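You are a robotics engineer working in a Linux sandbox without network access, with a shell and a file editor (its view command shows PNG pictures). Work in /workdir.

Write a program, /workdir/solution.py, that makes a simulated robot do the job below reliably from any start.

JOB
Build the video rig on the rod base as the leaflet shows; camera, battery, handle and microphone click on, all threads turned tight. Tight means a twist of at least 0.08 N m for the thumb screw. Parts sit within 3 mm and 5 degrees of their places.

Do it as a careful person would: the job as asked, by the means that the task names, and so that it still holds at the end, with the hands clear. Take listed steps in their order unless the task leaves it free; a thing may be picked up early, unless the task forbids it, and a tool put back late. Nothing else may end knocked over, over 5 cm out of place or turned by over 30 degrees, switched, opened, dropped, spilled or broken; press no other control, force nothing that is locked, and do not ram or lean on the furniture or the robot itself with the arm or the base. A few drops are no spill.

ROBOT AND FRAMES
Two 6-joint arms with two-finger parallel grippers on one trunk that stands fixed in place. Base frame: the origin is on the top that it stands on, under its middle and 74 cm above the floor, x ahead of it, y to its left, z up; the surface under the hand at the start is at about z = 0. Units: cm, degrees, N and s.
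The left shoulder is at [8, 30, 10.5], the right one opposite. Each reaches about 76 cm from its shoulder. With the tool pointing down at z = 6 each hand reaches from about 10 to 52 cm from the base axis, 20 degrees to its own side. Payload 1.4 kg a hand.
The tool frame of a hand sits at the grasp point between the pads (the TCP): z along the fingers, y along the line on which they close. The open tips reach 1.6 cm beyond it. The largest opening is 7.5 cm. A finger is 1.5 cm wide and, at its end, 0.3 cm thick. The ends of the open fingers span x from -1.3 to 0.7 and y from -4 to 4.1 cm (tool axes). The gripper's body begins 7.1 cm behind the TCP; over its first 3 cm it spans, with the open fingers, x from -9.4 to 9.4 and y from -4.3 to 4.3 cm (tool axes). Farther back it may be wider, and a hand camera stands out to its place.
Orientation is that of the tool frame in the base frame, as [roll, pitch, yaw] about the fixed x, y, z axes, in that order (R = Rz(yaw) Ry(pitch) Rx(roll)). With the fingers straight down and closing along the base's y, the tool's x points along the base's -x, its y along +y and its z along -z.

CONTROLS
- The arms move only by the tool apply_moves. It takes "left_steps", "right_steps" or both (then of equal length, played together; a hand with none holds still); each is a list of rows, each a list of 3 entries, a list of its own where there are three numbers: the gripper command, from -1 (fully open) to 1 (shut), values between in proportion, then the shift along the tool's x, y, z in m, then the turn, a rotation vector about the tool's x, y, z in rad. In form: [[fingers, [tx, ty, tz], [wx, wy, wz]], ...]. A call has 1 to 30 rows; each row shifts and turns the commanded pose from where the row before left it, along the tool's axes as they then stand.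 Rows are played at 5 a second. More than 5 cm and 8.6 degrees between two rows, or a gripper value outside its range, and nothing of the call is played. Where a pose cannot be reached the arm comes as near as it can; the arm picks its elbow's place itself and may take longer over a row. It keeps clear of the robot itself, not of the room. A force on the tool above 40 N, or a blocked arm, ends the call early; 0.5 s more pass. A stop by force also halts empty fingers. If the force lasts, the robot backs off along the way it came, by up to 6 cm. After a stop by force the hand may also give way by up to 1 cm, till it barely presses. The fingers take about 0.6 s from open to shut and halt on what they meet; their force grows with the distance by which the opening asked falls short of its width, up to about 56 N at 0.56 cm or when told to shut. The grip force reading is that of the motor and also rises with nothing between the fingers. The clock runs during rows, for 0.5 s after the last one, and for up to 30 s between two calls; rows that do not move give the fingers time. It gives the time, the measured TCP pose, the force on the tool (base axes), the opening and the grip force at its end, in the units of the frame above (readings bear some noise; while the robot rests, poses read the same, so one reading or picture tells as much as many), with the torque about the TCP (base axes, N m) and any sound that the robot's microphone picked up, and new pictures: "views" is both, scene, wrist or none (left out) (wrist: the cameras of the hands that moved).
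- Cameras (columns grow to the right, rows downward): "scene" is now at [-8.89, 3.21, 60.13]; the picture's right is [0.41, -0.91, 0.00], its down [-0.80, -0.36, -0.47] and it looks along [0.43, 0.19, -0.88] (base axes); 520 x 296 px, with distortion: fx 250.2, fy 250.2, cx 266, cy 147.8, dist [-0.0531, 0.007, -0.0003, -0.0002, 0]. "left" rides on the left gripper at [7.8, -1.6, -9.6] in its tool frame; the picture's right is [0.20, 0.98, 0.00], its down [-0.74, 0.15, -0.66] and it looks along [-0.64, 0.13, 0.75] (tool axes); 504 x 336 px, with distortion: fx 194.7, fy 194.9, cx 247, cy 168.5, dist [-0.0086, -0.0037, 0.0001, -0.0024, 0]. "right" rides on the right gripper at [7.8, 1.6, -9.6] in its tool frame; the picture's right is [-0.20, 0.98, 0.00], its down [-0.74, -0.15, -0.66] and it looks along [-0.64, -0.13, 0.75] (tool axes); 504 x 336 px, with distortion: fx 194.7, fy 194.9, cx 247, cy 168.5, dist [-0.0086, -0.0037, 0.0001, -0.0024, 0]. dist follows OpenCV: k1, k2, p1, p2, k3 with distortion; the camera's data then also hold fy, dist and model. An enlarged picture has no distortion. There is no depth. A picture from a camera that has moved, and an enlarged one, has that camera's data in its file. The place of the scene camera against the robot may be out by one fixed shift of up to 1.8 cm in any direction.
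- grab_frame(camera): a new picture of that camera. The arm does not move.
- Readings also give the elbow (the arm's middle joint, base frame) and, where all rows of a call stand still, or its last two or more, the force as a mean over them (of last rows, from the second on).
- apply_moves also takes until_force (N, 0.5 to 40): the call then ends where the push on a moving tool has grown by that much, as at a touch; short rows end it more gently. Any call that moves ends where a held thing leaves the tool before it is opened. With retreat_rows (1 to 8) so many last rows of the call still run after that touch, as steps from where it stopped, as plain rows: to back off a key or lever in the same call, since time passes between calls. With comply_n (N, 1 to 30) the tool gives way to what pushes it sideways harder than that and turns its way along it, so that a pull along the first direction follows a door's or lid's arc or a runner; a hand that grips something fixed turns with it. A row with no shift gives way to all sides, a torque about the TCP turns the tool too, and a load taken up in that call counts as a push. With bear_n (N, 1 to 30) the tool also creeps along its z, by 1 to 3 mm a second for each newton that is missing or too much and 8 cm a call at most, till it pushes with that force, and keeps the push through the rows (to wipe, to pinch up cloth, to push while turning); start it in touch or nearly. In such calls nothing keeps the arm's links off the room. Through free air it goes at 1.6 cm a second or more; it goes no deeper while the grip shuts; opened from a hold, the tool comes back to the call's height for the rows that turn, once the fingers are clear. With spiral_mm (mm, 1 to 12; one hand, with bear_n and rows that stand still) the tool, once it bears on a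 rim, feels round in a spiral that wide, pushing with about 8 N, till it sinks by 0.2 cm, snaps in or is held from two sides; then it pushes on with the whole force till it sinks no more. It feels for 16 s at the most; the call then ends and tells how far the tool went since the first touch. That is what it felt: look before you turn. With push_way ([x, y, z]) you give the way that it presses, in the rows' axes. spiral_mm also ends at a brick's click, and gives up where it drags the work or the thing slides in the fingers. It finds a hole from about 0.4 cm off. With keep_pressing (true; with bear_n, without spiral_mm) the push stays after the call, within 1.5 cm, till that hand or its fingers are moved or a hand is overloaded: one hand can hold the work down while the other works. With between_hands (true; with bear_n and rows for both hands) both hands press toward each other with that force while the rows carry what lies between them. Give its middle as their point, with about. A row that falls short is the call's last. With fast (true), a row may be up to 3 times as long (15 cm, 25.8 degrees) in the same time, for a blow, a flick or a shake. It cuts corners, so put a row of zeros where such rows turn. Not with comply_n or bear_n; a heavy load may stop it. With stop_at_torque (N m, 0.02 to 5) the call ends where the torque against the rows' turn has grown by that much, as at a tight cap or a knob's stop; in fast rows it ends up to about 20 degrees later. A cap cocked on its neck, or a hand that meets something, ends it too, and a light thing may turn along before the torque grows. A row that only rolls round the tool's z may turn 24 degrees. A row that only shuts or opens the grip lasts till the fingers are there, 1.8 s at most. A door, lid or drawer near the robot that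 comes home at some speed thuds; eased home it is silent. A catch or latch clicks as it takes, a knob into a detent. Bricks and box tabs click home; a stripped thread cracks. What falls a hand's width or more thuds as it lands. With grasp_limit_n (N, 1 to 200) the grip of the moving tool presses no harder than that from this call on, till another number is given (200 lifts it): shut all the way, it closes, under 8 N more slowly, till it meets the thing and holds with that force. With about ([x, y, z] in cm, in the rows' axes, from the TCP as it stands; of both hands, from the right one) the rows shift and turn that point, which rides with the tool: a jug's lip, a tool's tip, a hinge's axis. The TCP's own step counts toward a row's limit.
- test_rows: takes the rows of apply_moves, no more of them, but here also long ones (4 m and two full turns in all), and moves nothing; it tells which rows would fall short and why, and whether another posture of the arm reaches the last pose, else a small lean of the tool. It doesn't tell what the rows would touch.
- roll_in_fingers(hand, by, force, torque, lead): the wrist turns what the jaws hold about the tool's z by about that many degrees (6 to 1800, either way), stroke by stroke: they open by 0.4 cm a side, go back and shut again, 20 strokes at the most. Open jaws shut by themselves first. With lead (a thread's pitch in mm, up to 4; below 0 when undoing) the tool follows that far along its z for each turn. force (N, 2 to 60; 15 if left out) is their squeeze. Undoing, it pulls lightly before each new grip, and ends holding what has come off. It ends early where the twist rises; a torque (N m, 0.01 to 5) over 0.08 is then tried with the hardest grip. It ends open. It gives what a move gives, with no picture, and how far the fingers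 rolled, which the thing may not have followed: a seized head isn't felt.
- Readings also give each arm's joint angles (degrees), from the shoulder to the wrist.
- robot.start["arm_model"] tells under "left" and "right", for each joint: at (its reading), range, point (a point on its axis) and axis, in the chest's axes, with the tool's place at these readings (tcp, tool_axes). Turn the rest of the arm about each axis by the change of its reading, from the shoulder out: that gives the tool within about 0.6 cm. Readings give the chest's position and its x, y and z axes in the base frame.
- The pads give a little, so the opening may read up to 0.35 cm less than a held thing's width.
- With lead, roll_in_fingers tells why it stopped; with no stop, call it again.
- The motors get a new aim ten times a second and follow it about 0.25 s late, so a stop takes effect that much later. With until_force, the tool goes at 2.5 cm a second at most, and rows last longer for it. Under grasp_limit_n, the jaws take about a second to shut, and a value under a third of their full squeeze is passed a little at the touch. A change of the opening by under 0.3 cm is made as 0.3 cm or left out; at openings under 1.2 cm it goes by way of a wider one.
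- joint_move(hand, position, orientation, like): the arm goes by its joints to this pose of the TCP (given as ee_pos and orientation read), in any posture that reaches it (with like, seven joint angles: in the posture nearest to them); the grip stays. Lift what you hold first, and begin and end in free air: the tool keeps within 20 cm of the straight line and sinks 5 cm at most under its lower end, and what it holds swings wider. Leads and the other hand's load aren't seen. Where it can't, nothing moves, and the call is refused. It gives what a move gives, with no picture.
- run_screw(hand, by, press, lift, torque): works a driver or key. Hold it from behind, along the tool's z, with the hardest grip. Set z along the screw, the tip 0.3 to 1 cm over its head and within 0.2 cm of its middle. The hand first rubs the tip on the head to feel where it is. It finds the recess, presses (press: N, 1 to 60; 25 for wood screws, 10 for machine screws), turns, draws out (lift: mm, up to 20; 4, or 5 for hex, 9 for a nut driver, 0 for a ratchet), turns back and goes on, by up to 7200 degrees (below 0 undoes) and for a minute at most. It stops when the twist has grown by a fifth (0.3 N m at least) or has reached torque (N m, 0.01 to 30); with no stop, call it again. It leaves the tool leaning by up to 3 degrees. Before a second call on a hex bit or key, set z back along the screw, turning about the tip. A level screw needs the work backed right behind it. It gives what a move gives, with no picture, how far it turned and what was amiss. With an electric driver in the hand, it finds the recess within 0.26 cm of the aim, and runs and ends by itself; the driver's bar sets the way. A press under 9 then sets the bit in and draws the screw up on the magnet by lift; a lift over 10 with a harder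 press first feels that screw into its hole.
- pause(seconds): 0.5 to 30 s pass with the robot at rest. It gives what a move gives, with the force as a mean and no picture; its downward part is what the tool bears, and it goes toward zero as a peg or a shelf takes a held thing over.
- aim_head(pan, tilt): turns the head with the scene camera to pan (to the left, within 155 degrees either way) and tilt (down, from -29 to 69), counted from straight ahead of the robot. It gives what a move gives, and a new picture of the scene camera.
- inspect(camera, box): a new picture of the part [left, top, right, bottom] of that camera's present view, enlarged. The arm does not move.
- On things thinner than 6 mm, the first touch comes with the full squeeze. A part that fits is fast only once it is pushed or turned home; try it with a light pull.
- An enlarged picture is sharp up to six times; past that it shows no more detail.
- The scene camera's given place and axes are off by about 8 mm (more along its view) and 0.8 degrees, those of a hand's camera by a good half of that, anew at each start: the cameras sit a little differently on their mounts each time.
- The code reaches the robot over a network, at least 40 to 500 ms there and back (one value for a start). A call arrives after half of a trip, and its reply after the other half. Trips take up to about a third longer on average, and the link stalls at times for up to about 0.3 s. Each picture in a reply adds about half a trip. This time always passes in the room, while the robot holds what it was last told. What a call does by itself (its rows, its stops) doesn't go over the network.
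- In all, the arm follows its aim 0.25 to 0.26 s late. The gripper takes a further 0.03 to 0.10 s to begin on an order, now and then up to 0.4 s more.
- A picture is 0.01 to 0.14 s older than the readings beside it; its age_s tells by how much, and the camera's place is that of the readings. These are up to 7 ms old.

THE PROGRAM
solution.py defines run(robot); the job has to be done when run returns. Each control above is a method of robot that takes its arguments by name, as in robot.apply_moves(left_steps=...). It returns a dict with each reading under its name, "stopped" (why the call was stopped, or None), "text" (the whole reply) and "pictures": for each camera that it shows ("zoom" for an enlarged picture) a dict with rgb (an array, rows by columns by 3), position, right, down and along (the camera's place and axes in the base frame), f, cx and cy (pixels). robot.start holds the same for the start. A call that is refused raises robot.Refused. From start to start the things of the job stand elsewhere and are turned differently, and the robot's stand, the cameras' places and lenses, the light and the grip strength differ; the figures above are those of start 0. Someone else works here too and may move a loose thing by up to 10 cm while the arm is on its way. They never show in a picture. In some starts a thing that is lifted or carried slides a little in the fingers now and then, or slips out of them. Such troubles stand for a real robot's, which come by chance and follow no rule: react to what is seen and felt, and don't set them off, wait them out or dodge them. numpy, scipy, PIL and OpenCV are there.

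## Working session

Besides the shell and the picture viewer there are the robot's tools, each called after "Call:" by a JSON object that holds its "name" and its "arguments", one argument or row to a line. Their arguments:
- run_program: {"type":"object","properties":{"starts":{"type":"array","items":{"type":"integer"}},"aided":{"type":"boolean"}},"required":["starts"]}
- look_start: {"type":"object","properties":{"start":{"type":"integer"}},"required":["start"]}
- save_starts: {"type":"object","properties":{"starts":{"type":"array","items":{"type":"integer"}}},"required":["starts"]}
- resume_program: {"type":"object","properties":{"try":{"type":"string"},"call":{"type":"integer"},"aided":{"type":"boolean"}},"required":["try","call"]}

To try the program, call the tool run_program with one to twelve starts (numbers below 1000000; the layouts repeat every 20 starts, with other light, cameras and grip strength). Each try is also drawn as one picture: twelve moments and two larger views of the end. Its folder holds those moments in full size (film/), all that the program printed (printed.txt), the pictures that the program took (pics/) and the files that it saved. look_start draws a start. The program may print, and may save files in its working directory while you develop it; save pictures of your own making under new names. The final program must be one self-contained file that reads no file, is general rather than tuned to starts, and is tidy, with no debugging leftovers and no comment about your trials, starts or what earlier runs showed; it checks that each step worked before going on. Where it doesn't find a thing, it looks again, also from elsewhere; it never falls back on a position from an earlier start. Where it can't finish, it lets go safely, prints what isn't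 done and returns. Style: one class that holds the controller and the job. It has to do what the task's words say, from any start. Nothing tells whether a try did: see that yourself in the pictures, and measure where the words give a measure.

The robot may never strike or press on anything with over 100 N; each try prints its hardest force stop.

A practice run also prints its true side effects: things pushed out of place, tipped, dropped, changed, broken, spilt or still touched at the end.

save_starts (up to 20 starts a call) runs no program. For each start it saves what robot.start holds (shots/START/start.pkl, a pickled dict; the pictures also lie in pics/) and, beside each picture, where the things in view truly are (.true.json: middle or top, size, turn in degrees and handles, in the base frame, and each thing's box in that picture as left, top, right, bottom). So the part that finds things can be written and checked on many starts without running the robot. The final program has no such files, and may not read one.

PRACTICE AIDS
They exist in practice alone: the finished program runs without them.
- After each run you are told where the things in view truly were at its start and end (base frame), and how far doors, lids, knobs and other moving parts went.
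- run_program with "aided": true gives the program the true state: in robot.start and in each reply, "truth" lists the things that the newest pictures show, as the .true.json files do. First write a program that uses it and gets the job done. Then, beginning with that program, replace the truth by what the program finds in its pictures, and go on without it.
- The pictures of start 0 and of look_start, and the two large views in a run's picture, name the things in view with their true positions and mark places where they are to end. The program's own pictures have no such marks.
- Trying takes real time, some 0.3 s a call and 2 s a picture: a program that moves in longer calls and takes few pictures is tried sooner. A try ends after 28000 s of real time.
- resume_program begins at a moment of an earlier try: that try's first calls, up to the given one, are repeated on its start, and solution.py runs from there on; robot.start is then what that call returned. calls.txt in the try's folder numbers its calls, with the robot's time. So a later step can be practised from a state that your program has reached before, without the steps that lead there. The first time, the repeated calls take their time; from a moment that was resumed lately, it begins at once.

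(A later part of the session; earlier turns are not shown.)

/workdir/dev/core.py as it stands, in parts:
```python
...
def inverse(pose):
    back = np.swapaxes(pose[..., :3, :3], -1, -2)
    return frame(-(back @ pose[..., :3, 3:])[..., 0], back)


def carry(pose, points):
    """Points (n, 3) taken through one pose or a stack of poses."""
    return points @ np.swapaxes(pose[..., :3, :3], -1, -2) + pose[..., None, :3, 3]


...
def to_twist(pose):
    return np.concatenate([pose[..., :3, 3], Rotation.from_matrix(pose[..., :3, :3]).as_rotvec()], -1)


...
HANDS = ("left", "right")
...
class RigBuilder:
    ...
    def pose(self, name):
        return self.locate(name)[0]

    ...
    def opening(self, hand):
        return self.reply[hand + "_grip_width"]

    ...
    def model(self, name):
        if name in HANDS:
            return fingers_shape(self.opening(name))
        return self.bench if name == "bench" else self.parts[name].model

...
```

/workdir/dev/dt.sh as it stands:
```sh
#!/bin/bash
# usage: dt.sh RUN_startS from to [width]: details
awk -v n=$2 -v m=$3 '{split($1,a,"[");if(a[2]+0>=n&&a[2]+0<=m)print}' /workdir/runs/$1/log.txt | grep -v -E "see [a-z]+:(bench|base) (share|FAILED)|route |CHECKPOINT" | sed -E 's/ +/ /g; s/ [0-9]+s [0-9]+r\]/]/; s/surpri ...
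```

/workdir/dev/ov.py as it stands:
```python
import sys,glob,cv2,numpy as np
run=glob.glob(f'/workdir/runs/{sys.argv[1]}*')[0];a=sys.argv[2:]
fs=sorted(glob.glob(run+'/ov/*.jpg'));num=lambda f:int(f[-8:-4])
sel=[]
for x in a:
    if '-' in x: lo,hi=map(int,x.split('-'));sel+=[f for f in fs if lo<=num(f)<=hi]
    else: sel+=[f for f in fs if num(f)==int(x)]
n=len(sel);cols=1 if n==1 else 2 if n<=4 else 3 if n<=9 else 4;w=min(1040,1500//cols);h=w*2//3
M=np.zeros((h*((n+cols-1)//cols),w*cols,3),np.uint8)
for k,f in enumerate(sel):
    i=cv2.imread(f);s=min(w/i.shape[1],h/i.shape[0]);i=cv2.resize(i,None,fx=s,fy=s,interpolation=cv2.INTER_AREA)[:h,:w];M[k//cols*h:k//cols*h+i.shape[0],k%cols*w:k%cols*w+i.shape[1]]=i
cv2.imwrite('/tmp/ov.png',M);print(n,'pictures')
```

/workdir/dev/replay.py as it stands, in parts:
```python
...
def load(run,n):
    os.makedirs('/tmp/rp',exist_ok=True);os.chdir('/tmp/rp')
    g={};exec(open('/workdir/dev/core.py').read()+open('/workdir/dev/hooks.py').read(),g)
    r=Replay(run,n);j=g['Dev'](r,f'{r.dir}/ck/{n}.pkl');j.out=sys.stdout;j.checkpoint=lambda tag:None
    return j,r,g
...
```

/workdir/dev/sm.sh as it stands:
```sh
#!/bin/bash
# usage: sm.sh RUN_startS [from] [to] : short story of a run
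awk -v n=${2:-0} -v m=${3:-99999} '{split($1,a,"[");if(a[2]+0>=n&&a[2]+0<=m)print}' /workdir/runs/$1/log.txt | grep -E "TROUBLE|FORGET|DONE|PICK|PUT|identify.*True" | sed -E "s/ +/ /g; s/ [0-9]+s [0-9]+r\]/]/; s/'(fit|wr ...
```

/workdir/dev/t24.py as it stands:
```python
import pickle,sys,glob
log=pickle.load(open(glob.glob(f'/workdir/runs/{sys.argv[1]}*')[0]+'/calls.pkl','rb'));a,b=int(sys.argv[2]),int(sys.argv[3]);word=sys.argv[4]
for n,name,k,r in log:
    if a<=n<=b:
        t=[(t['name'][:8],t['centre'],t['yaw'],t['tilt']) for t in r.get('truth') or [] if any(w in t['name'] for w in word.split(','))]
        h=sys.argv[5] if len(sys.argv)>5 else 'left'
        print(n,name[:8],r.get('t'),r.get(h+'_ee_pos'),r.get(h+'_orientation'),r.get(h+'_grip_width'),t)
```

View /tmp/ov.png

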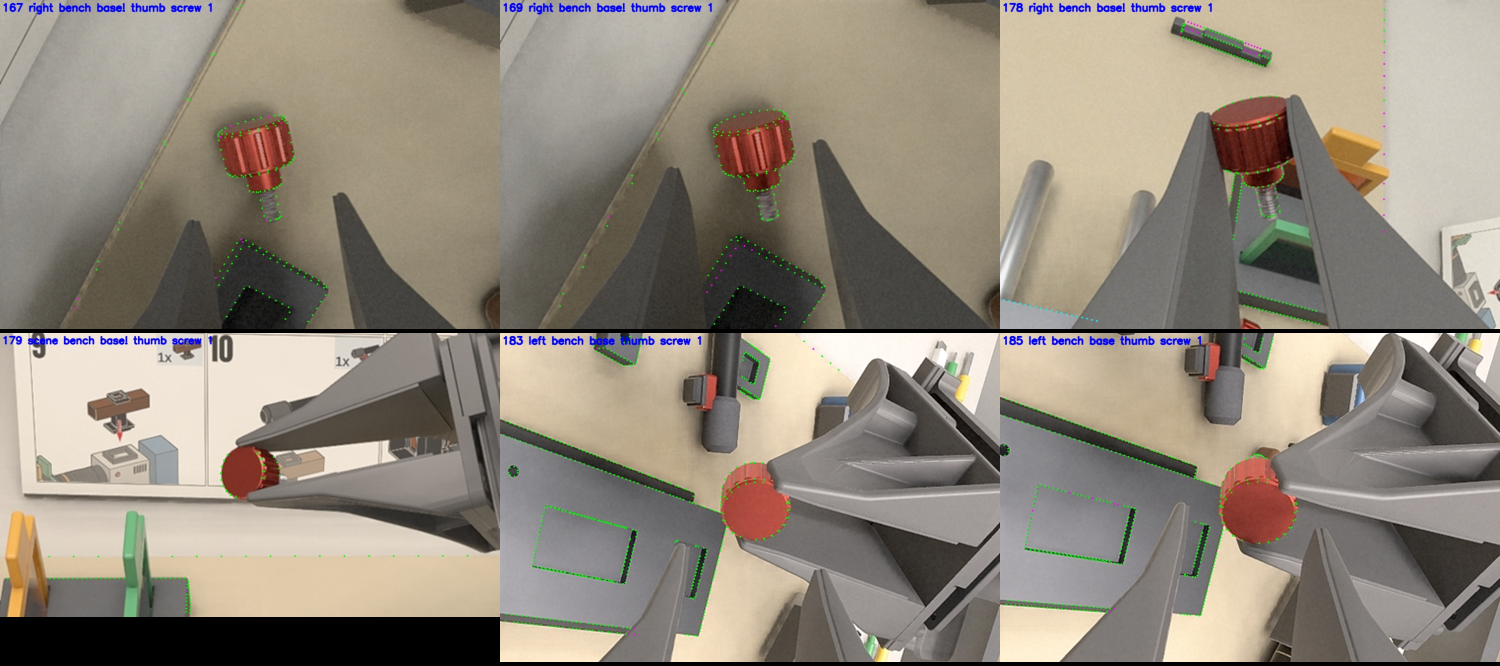

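```bash
cd /workdir/dev; python3 t24.py 045_start6 183 192 thumb left | cut -c1-230; cat > t27.py <<'EOF'
from replay import *
j,r,g=load(sys.argv[1],int(sys.argv[2]));globals().update(g)
name,move=j.doing
print(name,'est middle',carry(inverse(j.values['stand'])@j.pose(name),j.model(name).middle[None]), 'stand',to_twist(j.values['stand']))
for h in HANDS: print(h,'tool in part',(inverse(j.pose(name))@j.pose(h))[:3].T.round(2).tolist(),np.degrees(j.values[h+' arm']),to_twist(j.values[h]),j.values[h+' camera'][:3,3],j.opening(h))
print(move.grasp[:3].T.round(2).tolist())
EOF
ls ../runs/045_start6/ck | sort -n | awk '$1+0>183&&$1+0<193' | xargs; python3 t27.py 045_start6 189
```

```text
183 inspect None None None None [('thumb sc', [40.0, 3.0, 1.8], -103.0, 90), ('thumb sc', [33.5, 0.6, 22.9], -68.0, 49)]
184 apply_mo 486.7 [31.5, 2.4, 25.82] [136.8, -23.4, 23.3] 2.96 [('thumb sc', [40.0, 3.0, 1.8], -103.0, 90), ('thumb sc', [33.5, 0.6, 22.9], -67.0, 49)]
185 inspect None None None None [('thumb sc', [40.0, 3.0, 1.8], -103.0, 90), ('thumb sc', [33.5, 0.6, 22.9], -67.0, 49)]
186 apply_mo 489.1 [32.32, 1.66, 25.19] [135.3, -23.5, 23.9] 2.94 [('thumb sc', [40.0, 3.0, 1.8], -103.0, 90), ('thumb sc', [33.7, 0.5, 22.8], -68.0, 49)]
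187 apply_mo 491.6 [32.68, 1.33, 24.85] [134.7, -23.8, 23.5] 2.94 [('thumb sc', [40.0, 3.0, 1.8], -103.0, 90), ('thumb sc', [34.1, 0.3, 22.4], -68.0, 49)]
188 apply_mo 494.2 [32.85, 1.23, 24.76] [134.8, -23.7, 23.8] 2.94 [('thumb sc', [40.0, 3.0, 1.8], -103.0, 90), ('thumb sc', [34.3, 0.2, 22.3], -69.0, 49)]
189 apply_mo 496.8 [32.8, 1.2, 24.75] [134.7, -23.8, 23.6] 2.94 [('thumb sc', [40.0, 3.0, 1.8], -103.0, 90), ('thumb sc', [34.3, 0.2, 22.3], -69.0, 49)]
190 apply_mo 497.8 [32.75, 1.35, 24.68] [135.1, -23.8, 23.4] 0.0 [('thumb sc', [40.0, 3.0, 1.8], -103.0, 90), ('thumb sc', [34.3, 0.2, 22.3], -67.0, 47)]
191 apply_mo 498.8 [32.84, 0.95, 25.12] [133.5, -23.6, 23.5] 3.01 [('thumb sc', [40.0, 3.0, 1.8], -103.0, 90), ('thumb sc', [34.3, 0.2, 22.2], -67.0, 48)]
192 apply_mo 499.8 [32.8, 0.89, 25.07] [133.6, -23.8, 23.3] 4.0 [('thumb sc', [40.0, 3.0, 1.8], -103.0, 90), ('thumb sc', [33.9, 0.4, 22.4], -66.0, 47)]
185.pkl 186.pkl 187.pkl 188.pkl 189.pkl 190.pkl 191.pkl 192.pkl
thumb screw 1 est middle [[34.12  0.2  22.1 ]] stand [-29.67   8.22  -0.04   0.01  -0.01   0.  ]
left tool in part [[0.01, -1.0, 0.04], [-1.0, -0.01, -0.01], [0.01, -0.04, -1.0], [-0.17, 0.19, 2.73]] [-0.15 -0.25  0.52 -0.33 -0.16 -2.99] [-0.02  0.02  0.02 -0.    0.   -0.  ] [ 7.55 -2.01 -9.56] 2.94
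right tool in part [[-0.26, 0.07, 0.96], [-0.26, -0.97, -0.0], [0.93, -0.25, 0.26], [-1.42, 0.42, 0.53]] [ 0.56  0.22 -0.38  0.9   2.24 -0.14] [ 0.02  0.03  0.01  0.    0.   -0.  ] [ 7.41  1.43 -9.31] 1.74
[[-0.0, -1.0, 0.0], [-1.0, 0.0, 0.0], [0.0, 0.0, -1.0], [0.0, 0.0, 2.1]]
```

```bash
cd /workdir; dev/sm.sh 045_start7 20 | grep -E -A2 -B2 "TROUBLE|identify" | head -30;  grep -E "identify thumb" runs/045_start7/log.txt | cut -c1-150; grep -E "PLAN thumb" runs/045_start7/log.txt | cut -c1-100 | uniq -f3 | head -20; echo; dev/sm.sh 045_start1 20 | grep -E "DONE|TROUBLE"
```

```text
[20] identify scr 1 [20.08 3.52 1.76 0.29 1.58 -0.29]
[21] identify scr 2 [25.35 16.42 1.02 1.21 1.21 -1.2 ]
[56] PICK lens support left w 1.8
[68] PUT lens support left None
--
[186] PICK scr 1 right w 1.9
[201] PICK scr 1 left w 1.9
[213] TROUBLE the fingers did not close on the scr 1 ['hand_over', 'pick', 'pick', 'seize']
[223] PUT scr 1 right None
[240] PICK scr 1 left w 1.9
--
[271] PUT scr 1 right far scr
[345] DONE far scr scr 1 error 0.18 [([55.5, -1.6, 0.9], -178.0, 90), ([33.0, -10.6, 5.2], 24.0, 0)]
[349] TROUBLE no way to bring the near scr to its place ['fetch']
[351] TROUBLE no way to bring the near scr to its place ['fetch']
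[353] TROUBLE no way to bring the near scr to its place ['fetch']
[355] TROUBLE no way to bring the near scr to its place ['fetch']
[357] TROUBLE no way to bring the near scr to its place ['fetch']
[359] TROUBLE no way to bring the near scr to its place ['fetch']
[361] TROUBLE no way to bring the near scr to its place ['fetch']
[20 26s 162r] identify thumb screw 1 [20.8   3.2   1.88] True [20.08  3.52  1.76  0.29  1.58 -0.29]
[21 26s 165r] identify thumb screw 2 [25.2  15.6   1.08] True [25.35 16.42  1.02  1.21  1.21 -1.2 ]
[186 497s 655r] PLAN thumb screw 1 11.2s 43>rH lS30 r0:5.1
[186 497s 655r] PLAN thumb screw 2 0.3s FAIL
[186 497s 666r] PLAN thumb screw 1 11.0s 43>rH lS30 r0:5.1
[198 551s 699r] PLAN thumb screw 1 1.1s 42>rH lS30 r0:3.4
[223 610s 778r] PLAN thumb screw 1 16.7s 68>rT44 lH r0:3.2
[223 610s 797r] PLAN thumb screw 1 19.4s 68>rT44 lH r0:3.2
[240 663s 851r] PLAN thumb screw 1 0.7s 30>lH r0:2.6
[256 724s 888r] PLAN thumb screw 1 0.3s 30>lH r0:1.8
[271 766s 935r] PLAN thumb screw 1 0.4s 96>r0:0.2
[349 1034s 1253r] PLAN thumb screw 2 0.7s FAIL
[349 1034s 1254r] PLAN thumb screw 2 0.6s FAIL
[349 1034s 1254r] PLAN thumb screw 2 0.4s FAIL
[351 1034s 1261r] PLAN thumb screw 2 0.7s FAIL
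[351 1034s 1262r] PLAN thumb screw 2 0.4s FAIL
[353 1034s 1269r] PLAN thumb screw 2 0.5s FAIL
[353 1034s 1270r] PLAN thumb screw 2 0.7s FAIL
[353 1034s 1271r] PLAN thumb screw 2 0.8s FAIL
[355 1034s 1277r] PLAN thumb screw 2 0.6s FAIL
[357 1034s 1285r] PLAN thumb screw 2 0.8s FAIL
[357 1034s 1286r] PLAN thumb screw 2 0.5s FAIL

[98] DONE far rod rod 1 error 0.16 [([33.0, 17.5, 3.0], 90.0, 1), ([48.0, 36.4, 1.5], -78.0, 0), ([30.0, 7.0, 2.8], -90.0, 0)]
[186] DONE near rod rod 2 error 0.16 [([33.0, 17.5, 3.0], 90.0, 1), ([27.0, 17.5, 3.0], 90.0, 1), ([30.0, 7.0, 2.8], -90.0, 0)]
[386] DONE far scr scr 1 error 0.22 [([50.2, -0.9, 1.8], -68.0, 92), ([33.0, 14.4, 5.2], 110.0, 0)]
[522] DONE near scr scr 2 error 0.13 [([27.0, 14.4, 5.2], 127.0, 0), ([33.0, 14.4, 5.2], 110.0, 0)]
[568] DONE lens support lens support error 0.23 [([29.9, 18.3, 3.6], 90.0, 1)]
[601] TROUBLE row 1 steps farther than a row can; nothing moved ['put', 'put', 'present', 'travel', 'park', 'glide', 'drive', 'play', 'play', 'call', 
[647] DONE camera camera error 0.13 [([29.5, 10.1, 8.1], -98.0, 0)]
[775] TROUBLE the hood did not go in ['put', 'put', 'enter']
[863] TROUBLE the hood did not go in ['put', 'put', 'enter']
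[954] TROUBLE the hood did not go in ['put', 'put', 'enter']
[1040] TROUBLE the hood did not go in ['put', 'put', 'enter']
[1186] TROUBLE the hood sticks ['put', 'put', 'finish', 'deepen']
[1263] TROUBLE the hood sticks ['adjust', 'finish', 'deepen']
[1340] TROUBLE the hood sticks ['adjust', 'finish', 'deepen']
```

```bash
cd /workdir; dev/dt.sh 045_start1 582 647 200 | grep -v -E "settle|see " | cut -c1-200; cd dev; python3 - <<'EOF'
import pickle
log=pickle.load(open('/workdir/runs/045_start1/calls.pkl','rb'));last=None
for n,name,k,r in log:
    for t in r.get('truth') or []:
        if t['name']=='rod base' and (t['centre'],t['yaw'],t['tilt'])!=last: last=(t['centre'],t['yaw'],t['tilt']);print(n,name,last)
    if n>700: break
EOF
```

```text
[582] PLAN camera 0.7s 29>rH l7:0.9
[585] PICK camera left w 5.6 grasp [0. 2.21 4.3] [0. -0.13 -0.99]
[586] play left 1 {} lag [0.27 0.24 -0.27 -0.2 -0.21 0.14] F [0.1, -0.1, 0.0] w 6.69 []
[598] play left 1 {'grasp_limit_n': 200} lag [0.56 -0.99 -0.47 1.02 0.5 -0.55] F [4.9, 4.1, 6.2] w 5.6 []
[599] play right 1 {} lag [0.47 0.33 0.35 4.9 -1.27 -0.25] F [0.7, -0.9, -3.0] w 5.98 []
[600] PLAN camera 0.6s 63>l8:0.2
[600] PUT camera left camera [-0.02 0.75 4.76 0. 0. 0.]
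[601] TROUBLE row 1 steps farther than a row can; nothing moved ['fit', 'fit', 'fetch', 'bring', 'put', 'put', 'present', 'travel', 'park', 'glide', 'drive', 'play', 'play', 'call', 'call', '_answer']
[602] play left 1 {'grasp_limit_n': 200} lag [0.57 -0.98 -0.44 0.91 0.59 -0.56] F [4.8, 2.6, 6.9] w 5.57 []
[606] play right 1 {} lag [-0.29 0.21 -0.11 0.07 -0.07 0.04] F [-1.1, 0.2, -1.6] w 6.94 []
[610] PLAN camera 0.4s 62>l10:0.2
[610] PLAN camera 0.4s 62>l10:0.2
[610] PUT camera left camera [-0.97 -0.75 4.78 0. 0. -0.13]
[623] advance to -0.05 got 0.17 lag [0.06 0.25 0.2 -0.22 0.06 0.03] F [-0.5, -0.7, -4.2] side [-0.03 -0.04 0.] [-0.12 -0.19 -0.09]
[624] advance to -0.30 got 0.17 lag [0.17 0.52 0.47 -0.54 0.2 0.14] F [0.1, 0.0, -2.9] side [-0.09 -0.08 0.] [-0.17 -0.43 -0.15]
[626] play left 1 {'grasp_limit_n': 3} lag [-0.05 0. 0.03 -0.02 -0.05 0.02] F [-0.1, 1.1, -4.2] w 5.6 []
[627] play left 1 {} lag [-0.06 0.11 0.01 0.01 -0.06 -0.02] F [0.7, 0.3, -1.7] w 6.69 []
[631] LEFT camera [-0.97 -0.76 4.96 -0. -0.01 -0.13] off [0.14 0.51] [([29.5, 10.1, 8.2], -98.0, 1)]
[633] play left 1 {'grasp_limit_n': 200} lag [-0.08 0.31 -0.25 0.23 0.08 0.04] F [0.6, 0.9, 0.3] w 0.0 []
[640] push 9.0 [-1.1, 1.4, 8.4] [-1.22 0.01 13.04] [0.15 1.84 1.86 -0.15 1.58 -0.22]
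[641] push 14.0 [0.8, 1.1, 13.8] [-1.23 -0.02 12.94] [0.15 2.8 2.89 -0.11 2.45 -0.31]
[642] play left 6 {} lag [0.19 3.77 4.04 -0.08 3.14 -0.41] F [-0.6, 0.7, 17.5] w 0.0 ['heard: snap']
[642] push 19.0 [-0.6, 0.7, 17.5] [-1.26 -0.12 12.88] [0.19 3.77 4.04 -0.08 3.14 -0.41]
[643] push 0.0 [0.0, 1.4, -0.3] [-1.14 -0.05 13.09] [0.16 -0.32 0.23 -0.23 -0.01 -0.04]
[647] DONE camera camera error 0.13 [([29.5, 10.1, 8.1], -98.0, 0)]
22 apply_moves ([30.0, 7.0, 2.8], -90.0, 0)
594 apply_moves ([29.6, 5.9, 2.8], -93.0, 0)
595 apply_moves ([29.0, 5.5, 2.8], -97.0, 0)
596 apply_moves ([28.9, 5.5, 2.8], -97.0, 0)
```

```bash
cd /workdir; dev/dt.sh 045_start1 583 599 200 | cut -c1-200; grep -E "^\[58[3-9] .*route" runs/045_start1/log.txt; cd dev; python3 t24.py 045_start1 584 599 camera left | cut -c1-170; python3 ov.py 045_start1 584-600
```

```text
[584] see right:camera share 1.00 n 313 sur 0.7 moved 0.08cm 2.6deg colour 0.73
[585] see scene:camera share 0.98 n 300 sur 5.1 moved 0.08cm 0.6deg colour 0.90
[585] PICK camera left w 5.6 grasp [0. 2.21 4.3] [0. -0.13 -0.99]
[586] play left 1 {} lag [0.27 0.24 -0.27 -0.2 -0.21 0.14] F [0.1, -0.1, 0.0] w 6.69 []
[590] see left:camera share 1.02 n 350 sur 1.0 moved 0.03cm 0.6deg colour 0.86
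[592] see left:camera share 1.02 n 327 sur 0.5 moved 0.05cm 0.4deg colour 0.86
[597] settle in 4 [0.07 -0.36 0.66] 0.75
[598] play left 1 {'grasp_limit_n': 200} lag [0.56 -0.99 -0.47 1.02 0.5 -0.55] F [4.9, 4.1, 6.2] w 5.6 []
[599] play right 1 {} lag [0.47 0.33 0.35 4.9 -1.27 -0.25] F [0.7, -0.9, -3.0] w 5.98 []
[586 1589s 1885r]   route left 10 nodes 2.4s to [  -8.   26.  106.   49.   63. -103.]
584 inspect None None None None [('box came', [39.4, 3.2, 11.3], 116.0, 70)]
585 inspect None None None None [('box came', [39.4, 3.2, 11.3], 116.0, 70)]
586 apply_mo 1588.9 [-18.13, 71.7, 19.63] [176.8, 37.8, -60.9] 6.69 [('box came', [39.4, 3.2, 11.3], 116.0, 70)]
587 apply_mo 1596.8 [33.77, 68.72, 22.1] [-150.5, 23.9, -96.0] 6.69 [('box came', [39.4, 3.2, 11.3], 116.0, 70)]
588 apply_mo 1603.1 [52.73, 36.25, 21.22] [-138.3, -24.9, -97.5] 6.69 [('box came', [39.4, 3.2, 11.2], 116.0, 70)]
589 apply_mo 1609.3 [38.93, 7.45, 11.71] [160.0, -58.7, -76.7] 6.69 [('box came', [39.4, 3.2, 11.2], 116.0, 70)]
590 inspect None None None None [('box came', [39.4, 3.2, 11.2], 116.0, 70)]
591 apply_mo 1612.2 [39.28, 5.82, 9.87] [160.1, -57.8, -75.9] 6.69 [('box came', [39.4, 3.2, 11.2], 116.0, 70)]
592 inspect None None None None [('box came', [39.4, 3.2, 11.2], 116.0, 70)]
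593 apply_mo 1615.2 [39.47, 5.58, 9.68] [161.3, -57.0, -74.8] 6.69 [('box came', [39.5, 3.1, 11.2], 116.0, 70)]
594 apply_mo 1616.8 [39.38, 4.16, 9.77] [160.5, -57.6, -75.3] 6.66 [('box came', [39.6, 3.0, 11.2], 115.0, 70)]
595 apply_mo 1619.6 [39.09, 3.42, 10.18] [156.8, -60.6, -73.9] 6.69 [('box came', [39.6, 3.0, 11.2], 115.0, 70)]
596 apply_mo 1622.3 [39.07, 3.5, 10.24] [159.5, -60.7, -76.1] 6.66 [('box came', [39.6, 3.0, 11.2], 115.0, 70)]
597 apply_mo 1625.0 [39.02, 3.48, 10.17] [160.2, -60.3, -76.7] 6.66 [('box came', [39.6, 3.0, 11.2], 115.0, 70)]
598 apply_mo 1626.6 [38.77, 3.21, 9.29] [161.0, -59.9, -78.1] 5.6 [('box came', [39.3, 2.8, 10.5], 117.0, 72)]
599 apply_mo 1627.6 [38.81, 3.17, 9.19] [161.2, -59.4, -78.0] 5.6 [('box came', [39.4, 2.8, 10.4], 117.0, 72)]
4 pictures
```

View /tmp/ov.png

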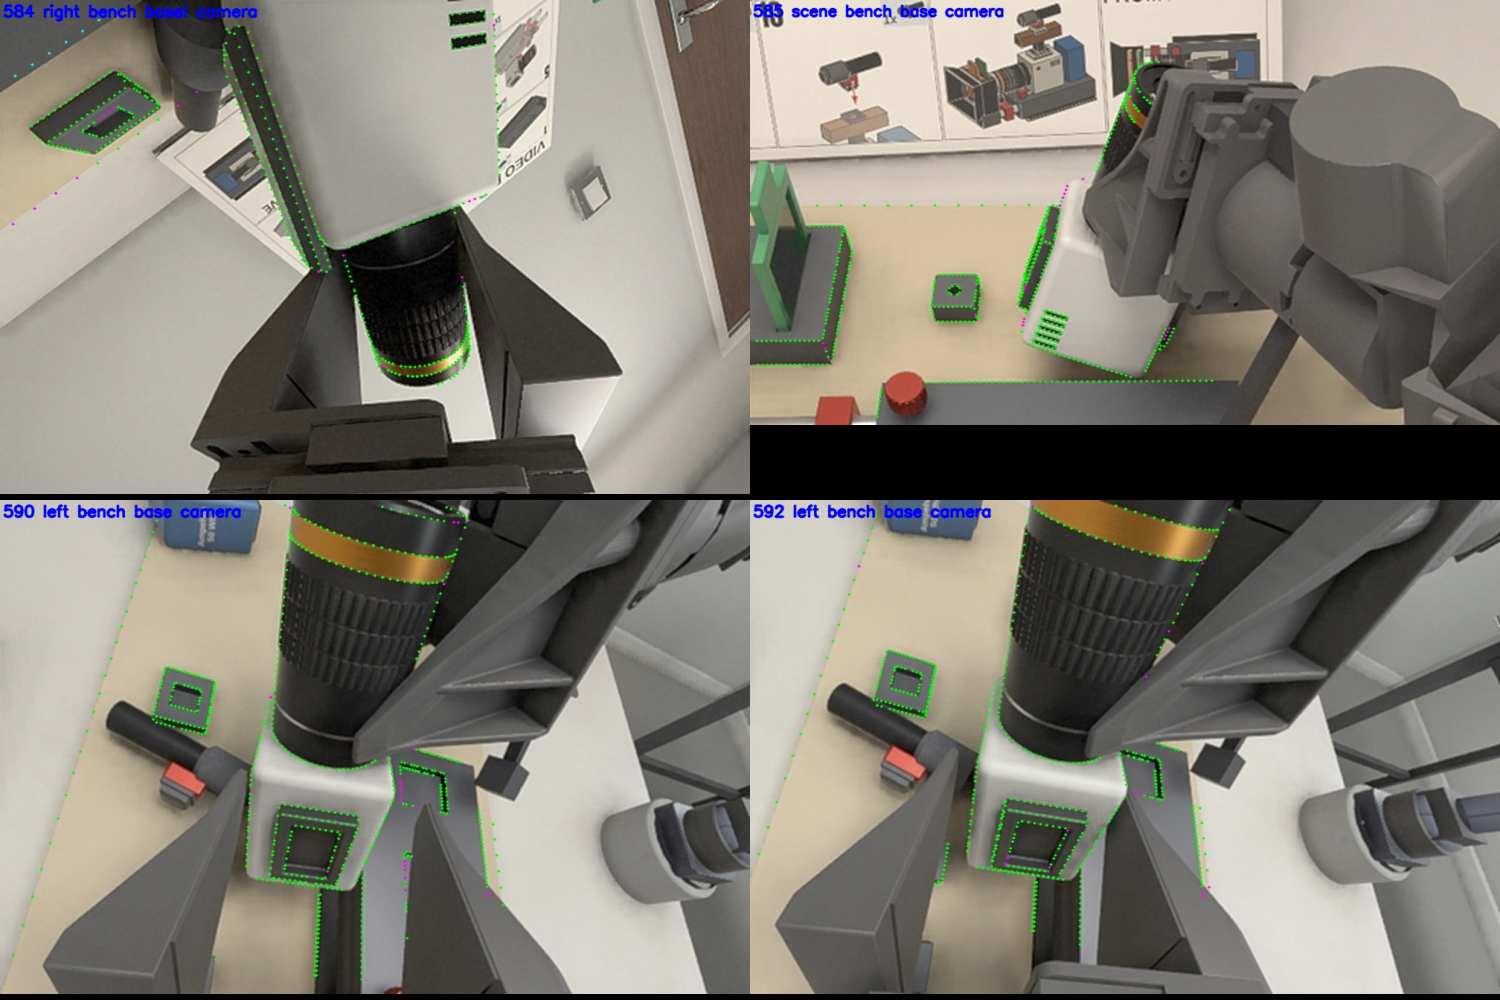

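```bash
cd /workdir/dev; python3 - <<'EOF'
import json,glob
for s in range(20):
    L=B=None;far=[]
    for f in glob.glob(f'/workdir/shots/{s}/pics/*.true.json'):
        d=json.load(open(f));d=d if isinstance(d,list) else d.get('things',d)
        for t in d:
            if 'leaflet' in t['name']: L=t
            if t['name']=='rod base': B=t
    print(s,L and (L.get('centre'),L.get('yaw'),L.get('size')),B and B['centre'])
EOF
python3 ov.py 045_start7 8 9 21 348
```

```text
0 None None
1 None None
2 None None
3 None None
4 None None
5 None None
6 None None
7 None [30.0, -18.0, 2.8]
8 None None
9 None None
10 None [30.0, -18.0, 2.8]
11 None None
12 None None
13 None None
14 None [30.0, -28.0, 2.8]
15 None None
16 None None
17 None None
18 None [30.0, -18.0, 2.8]
19 None None
2 pictures
```

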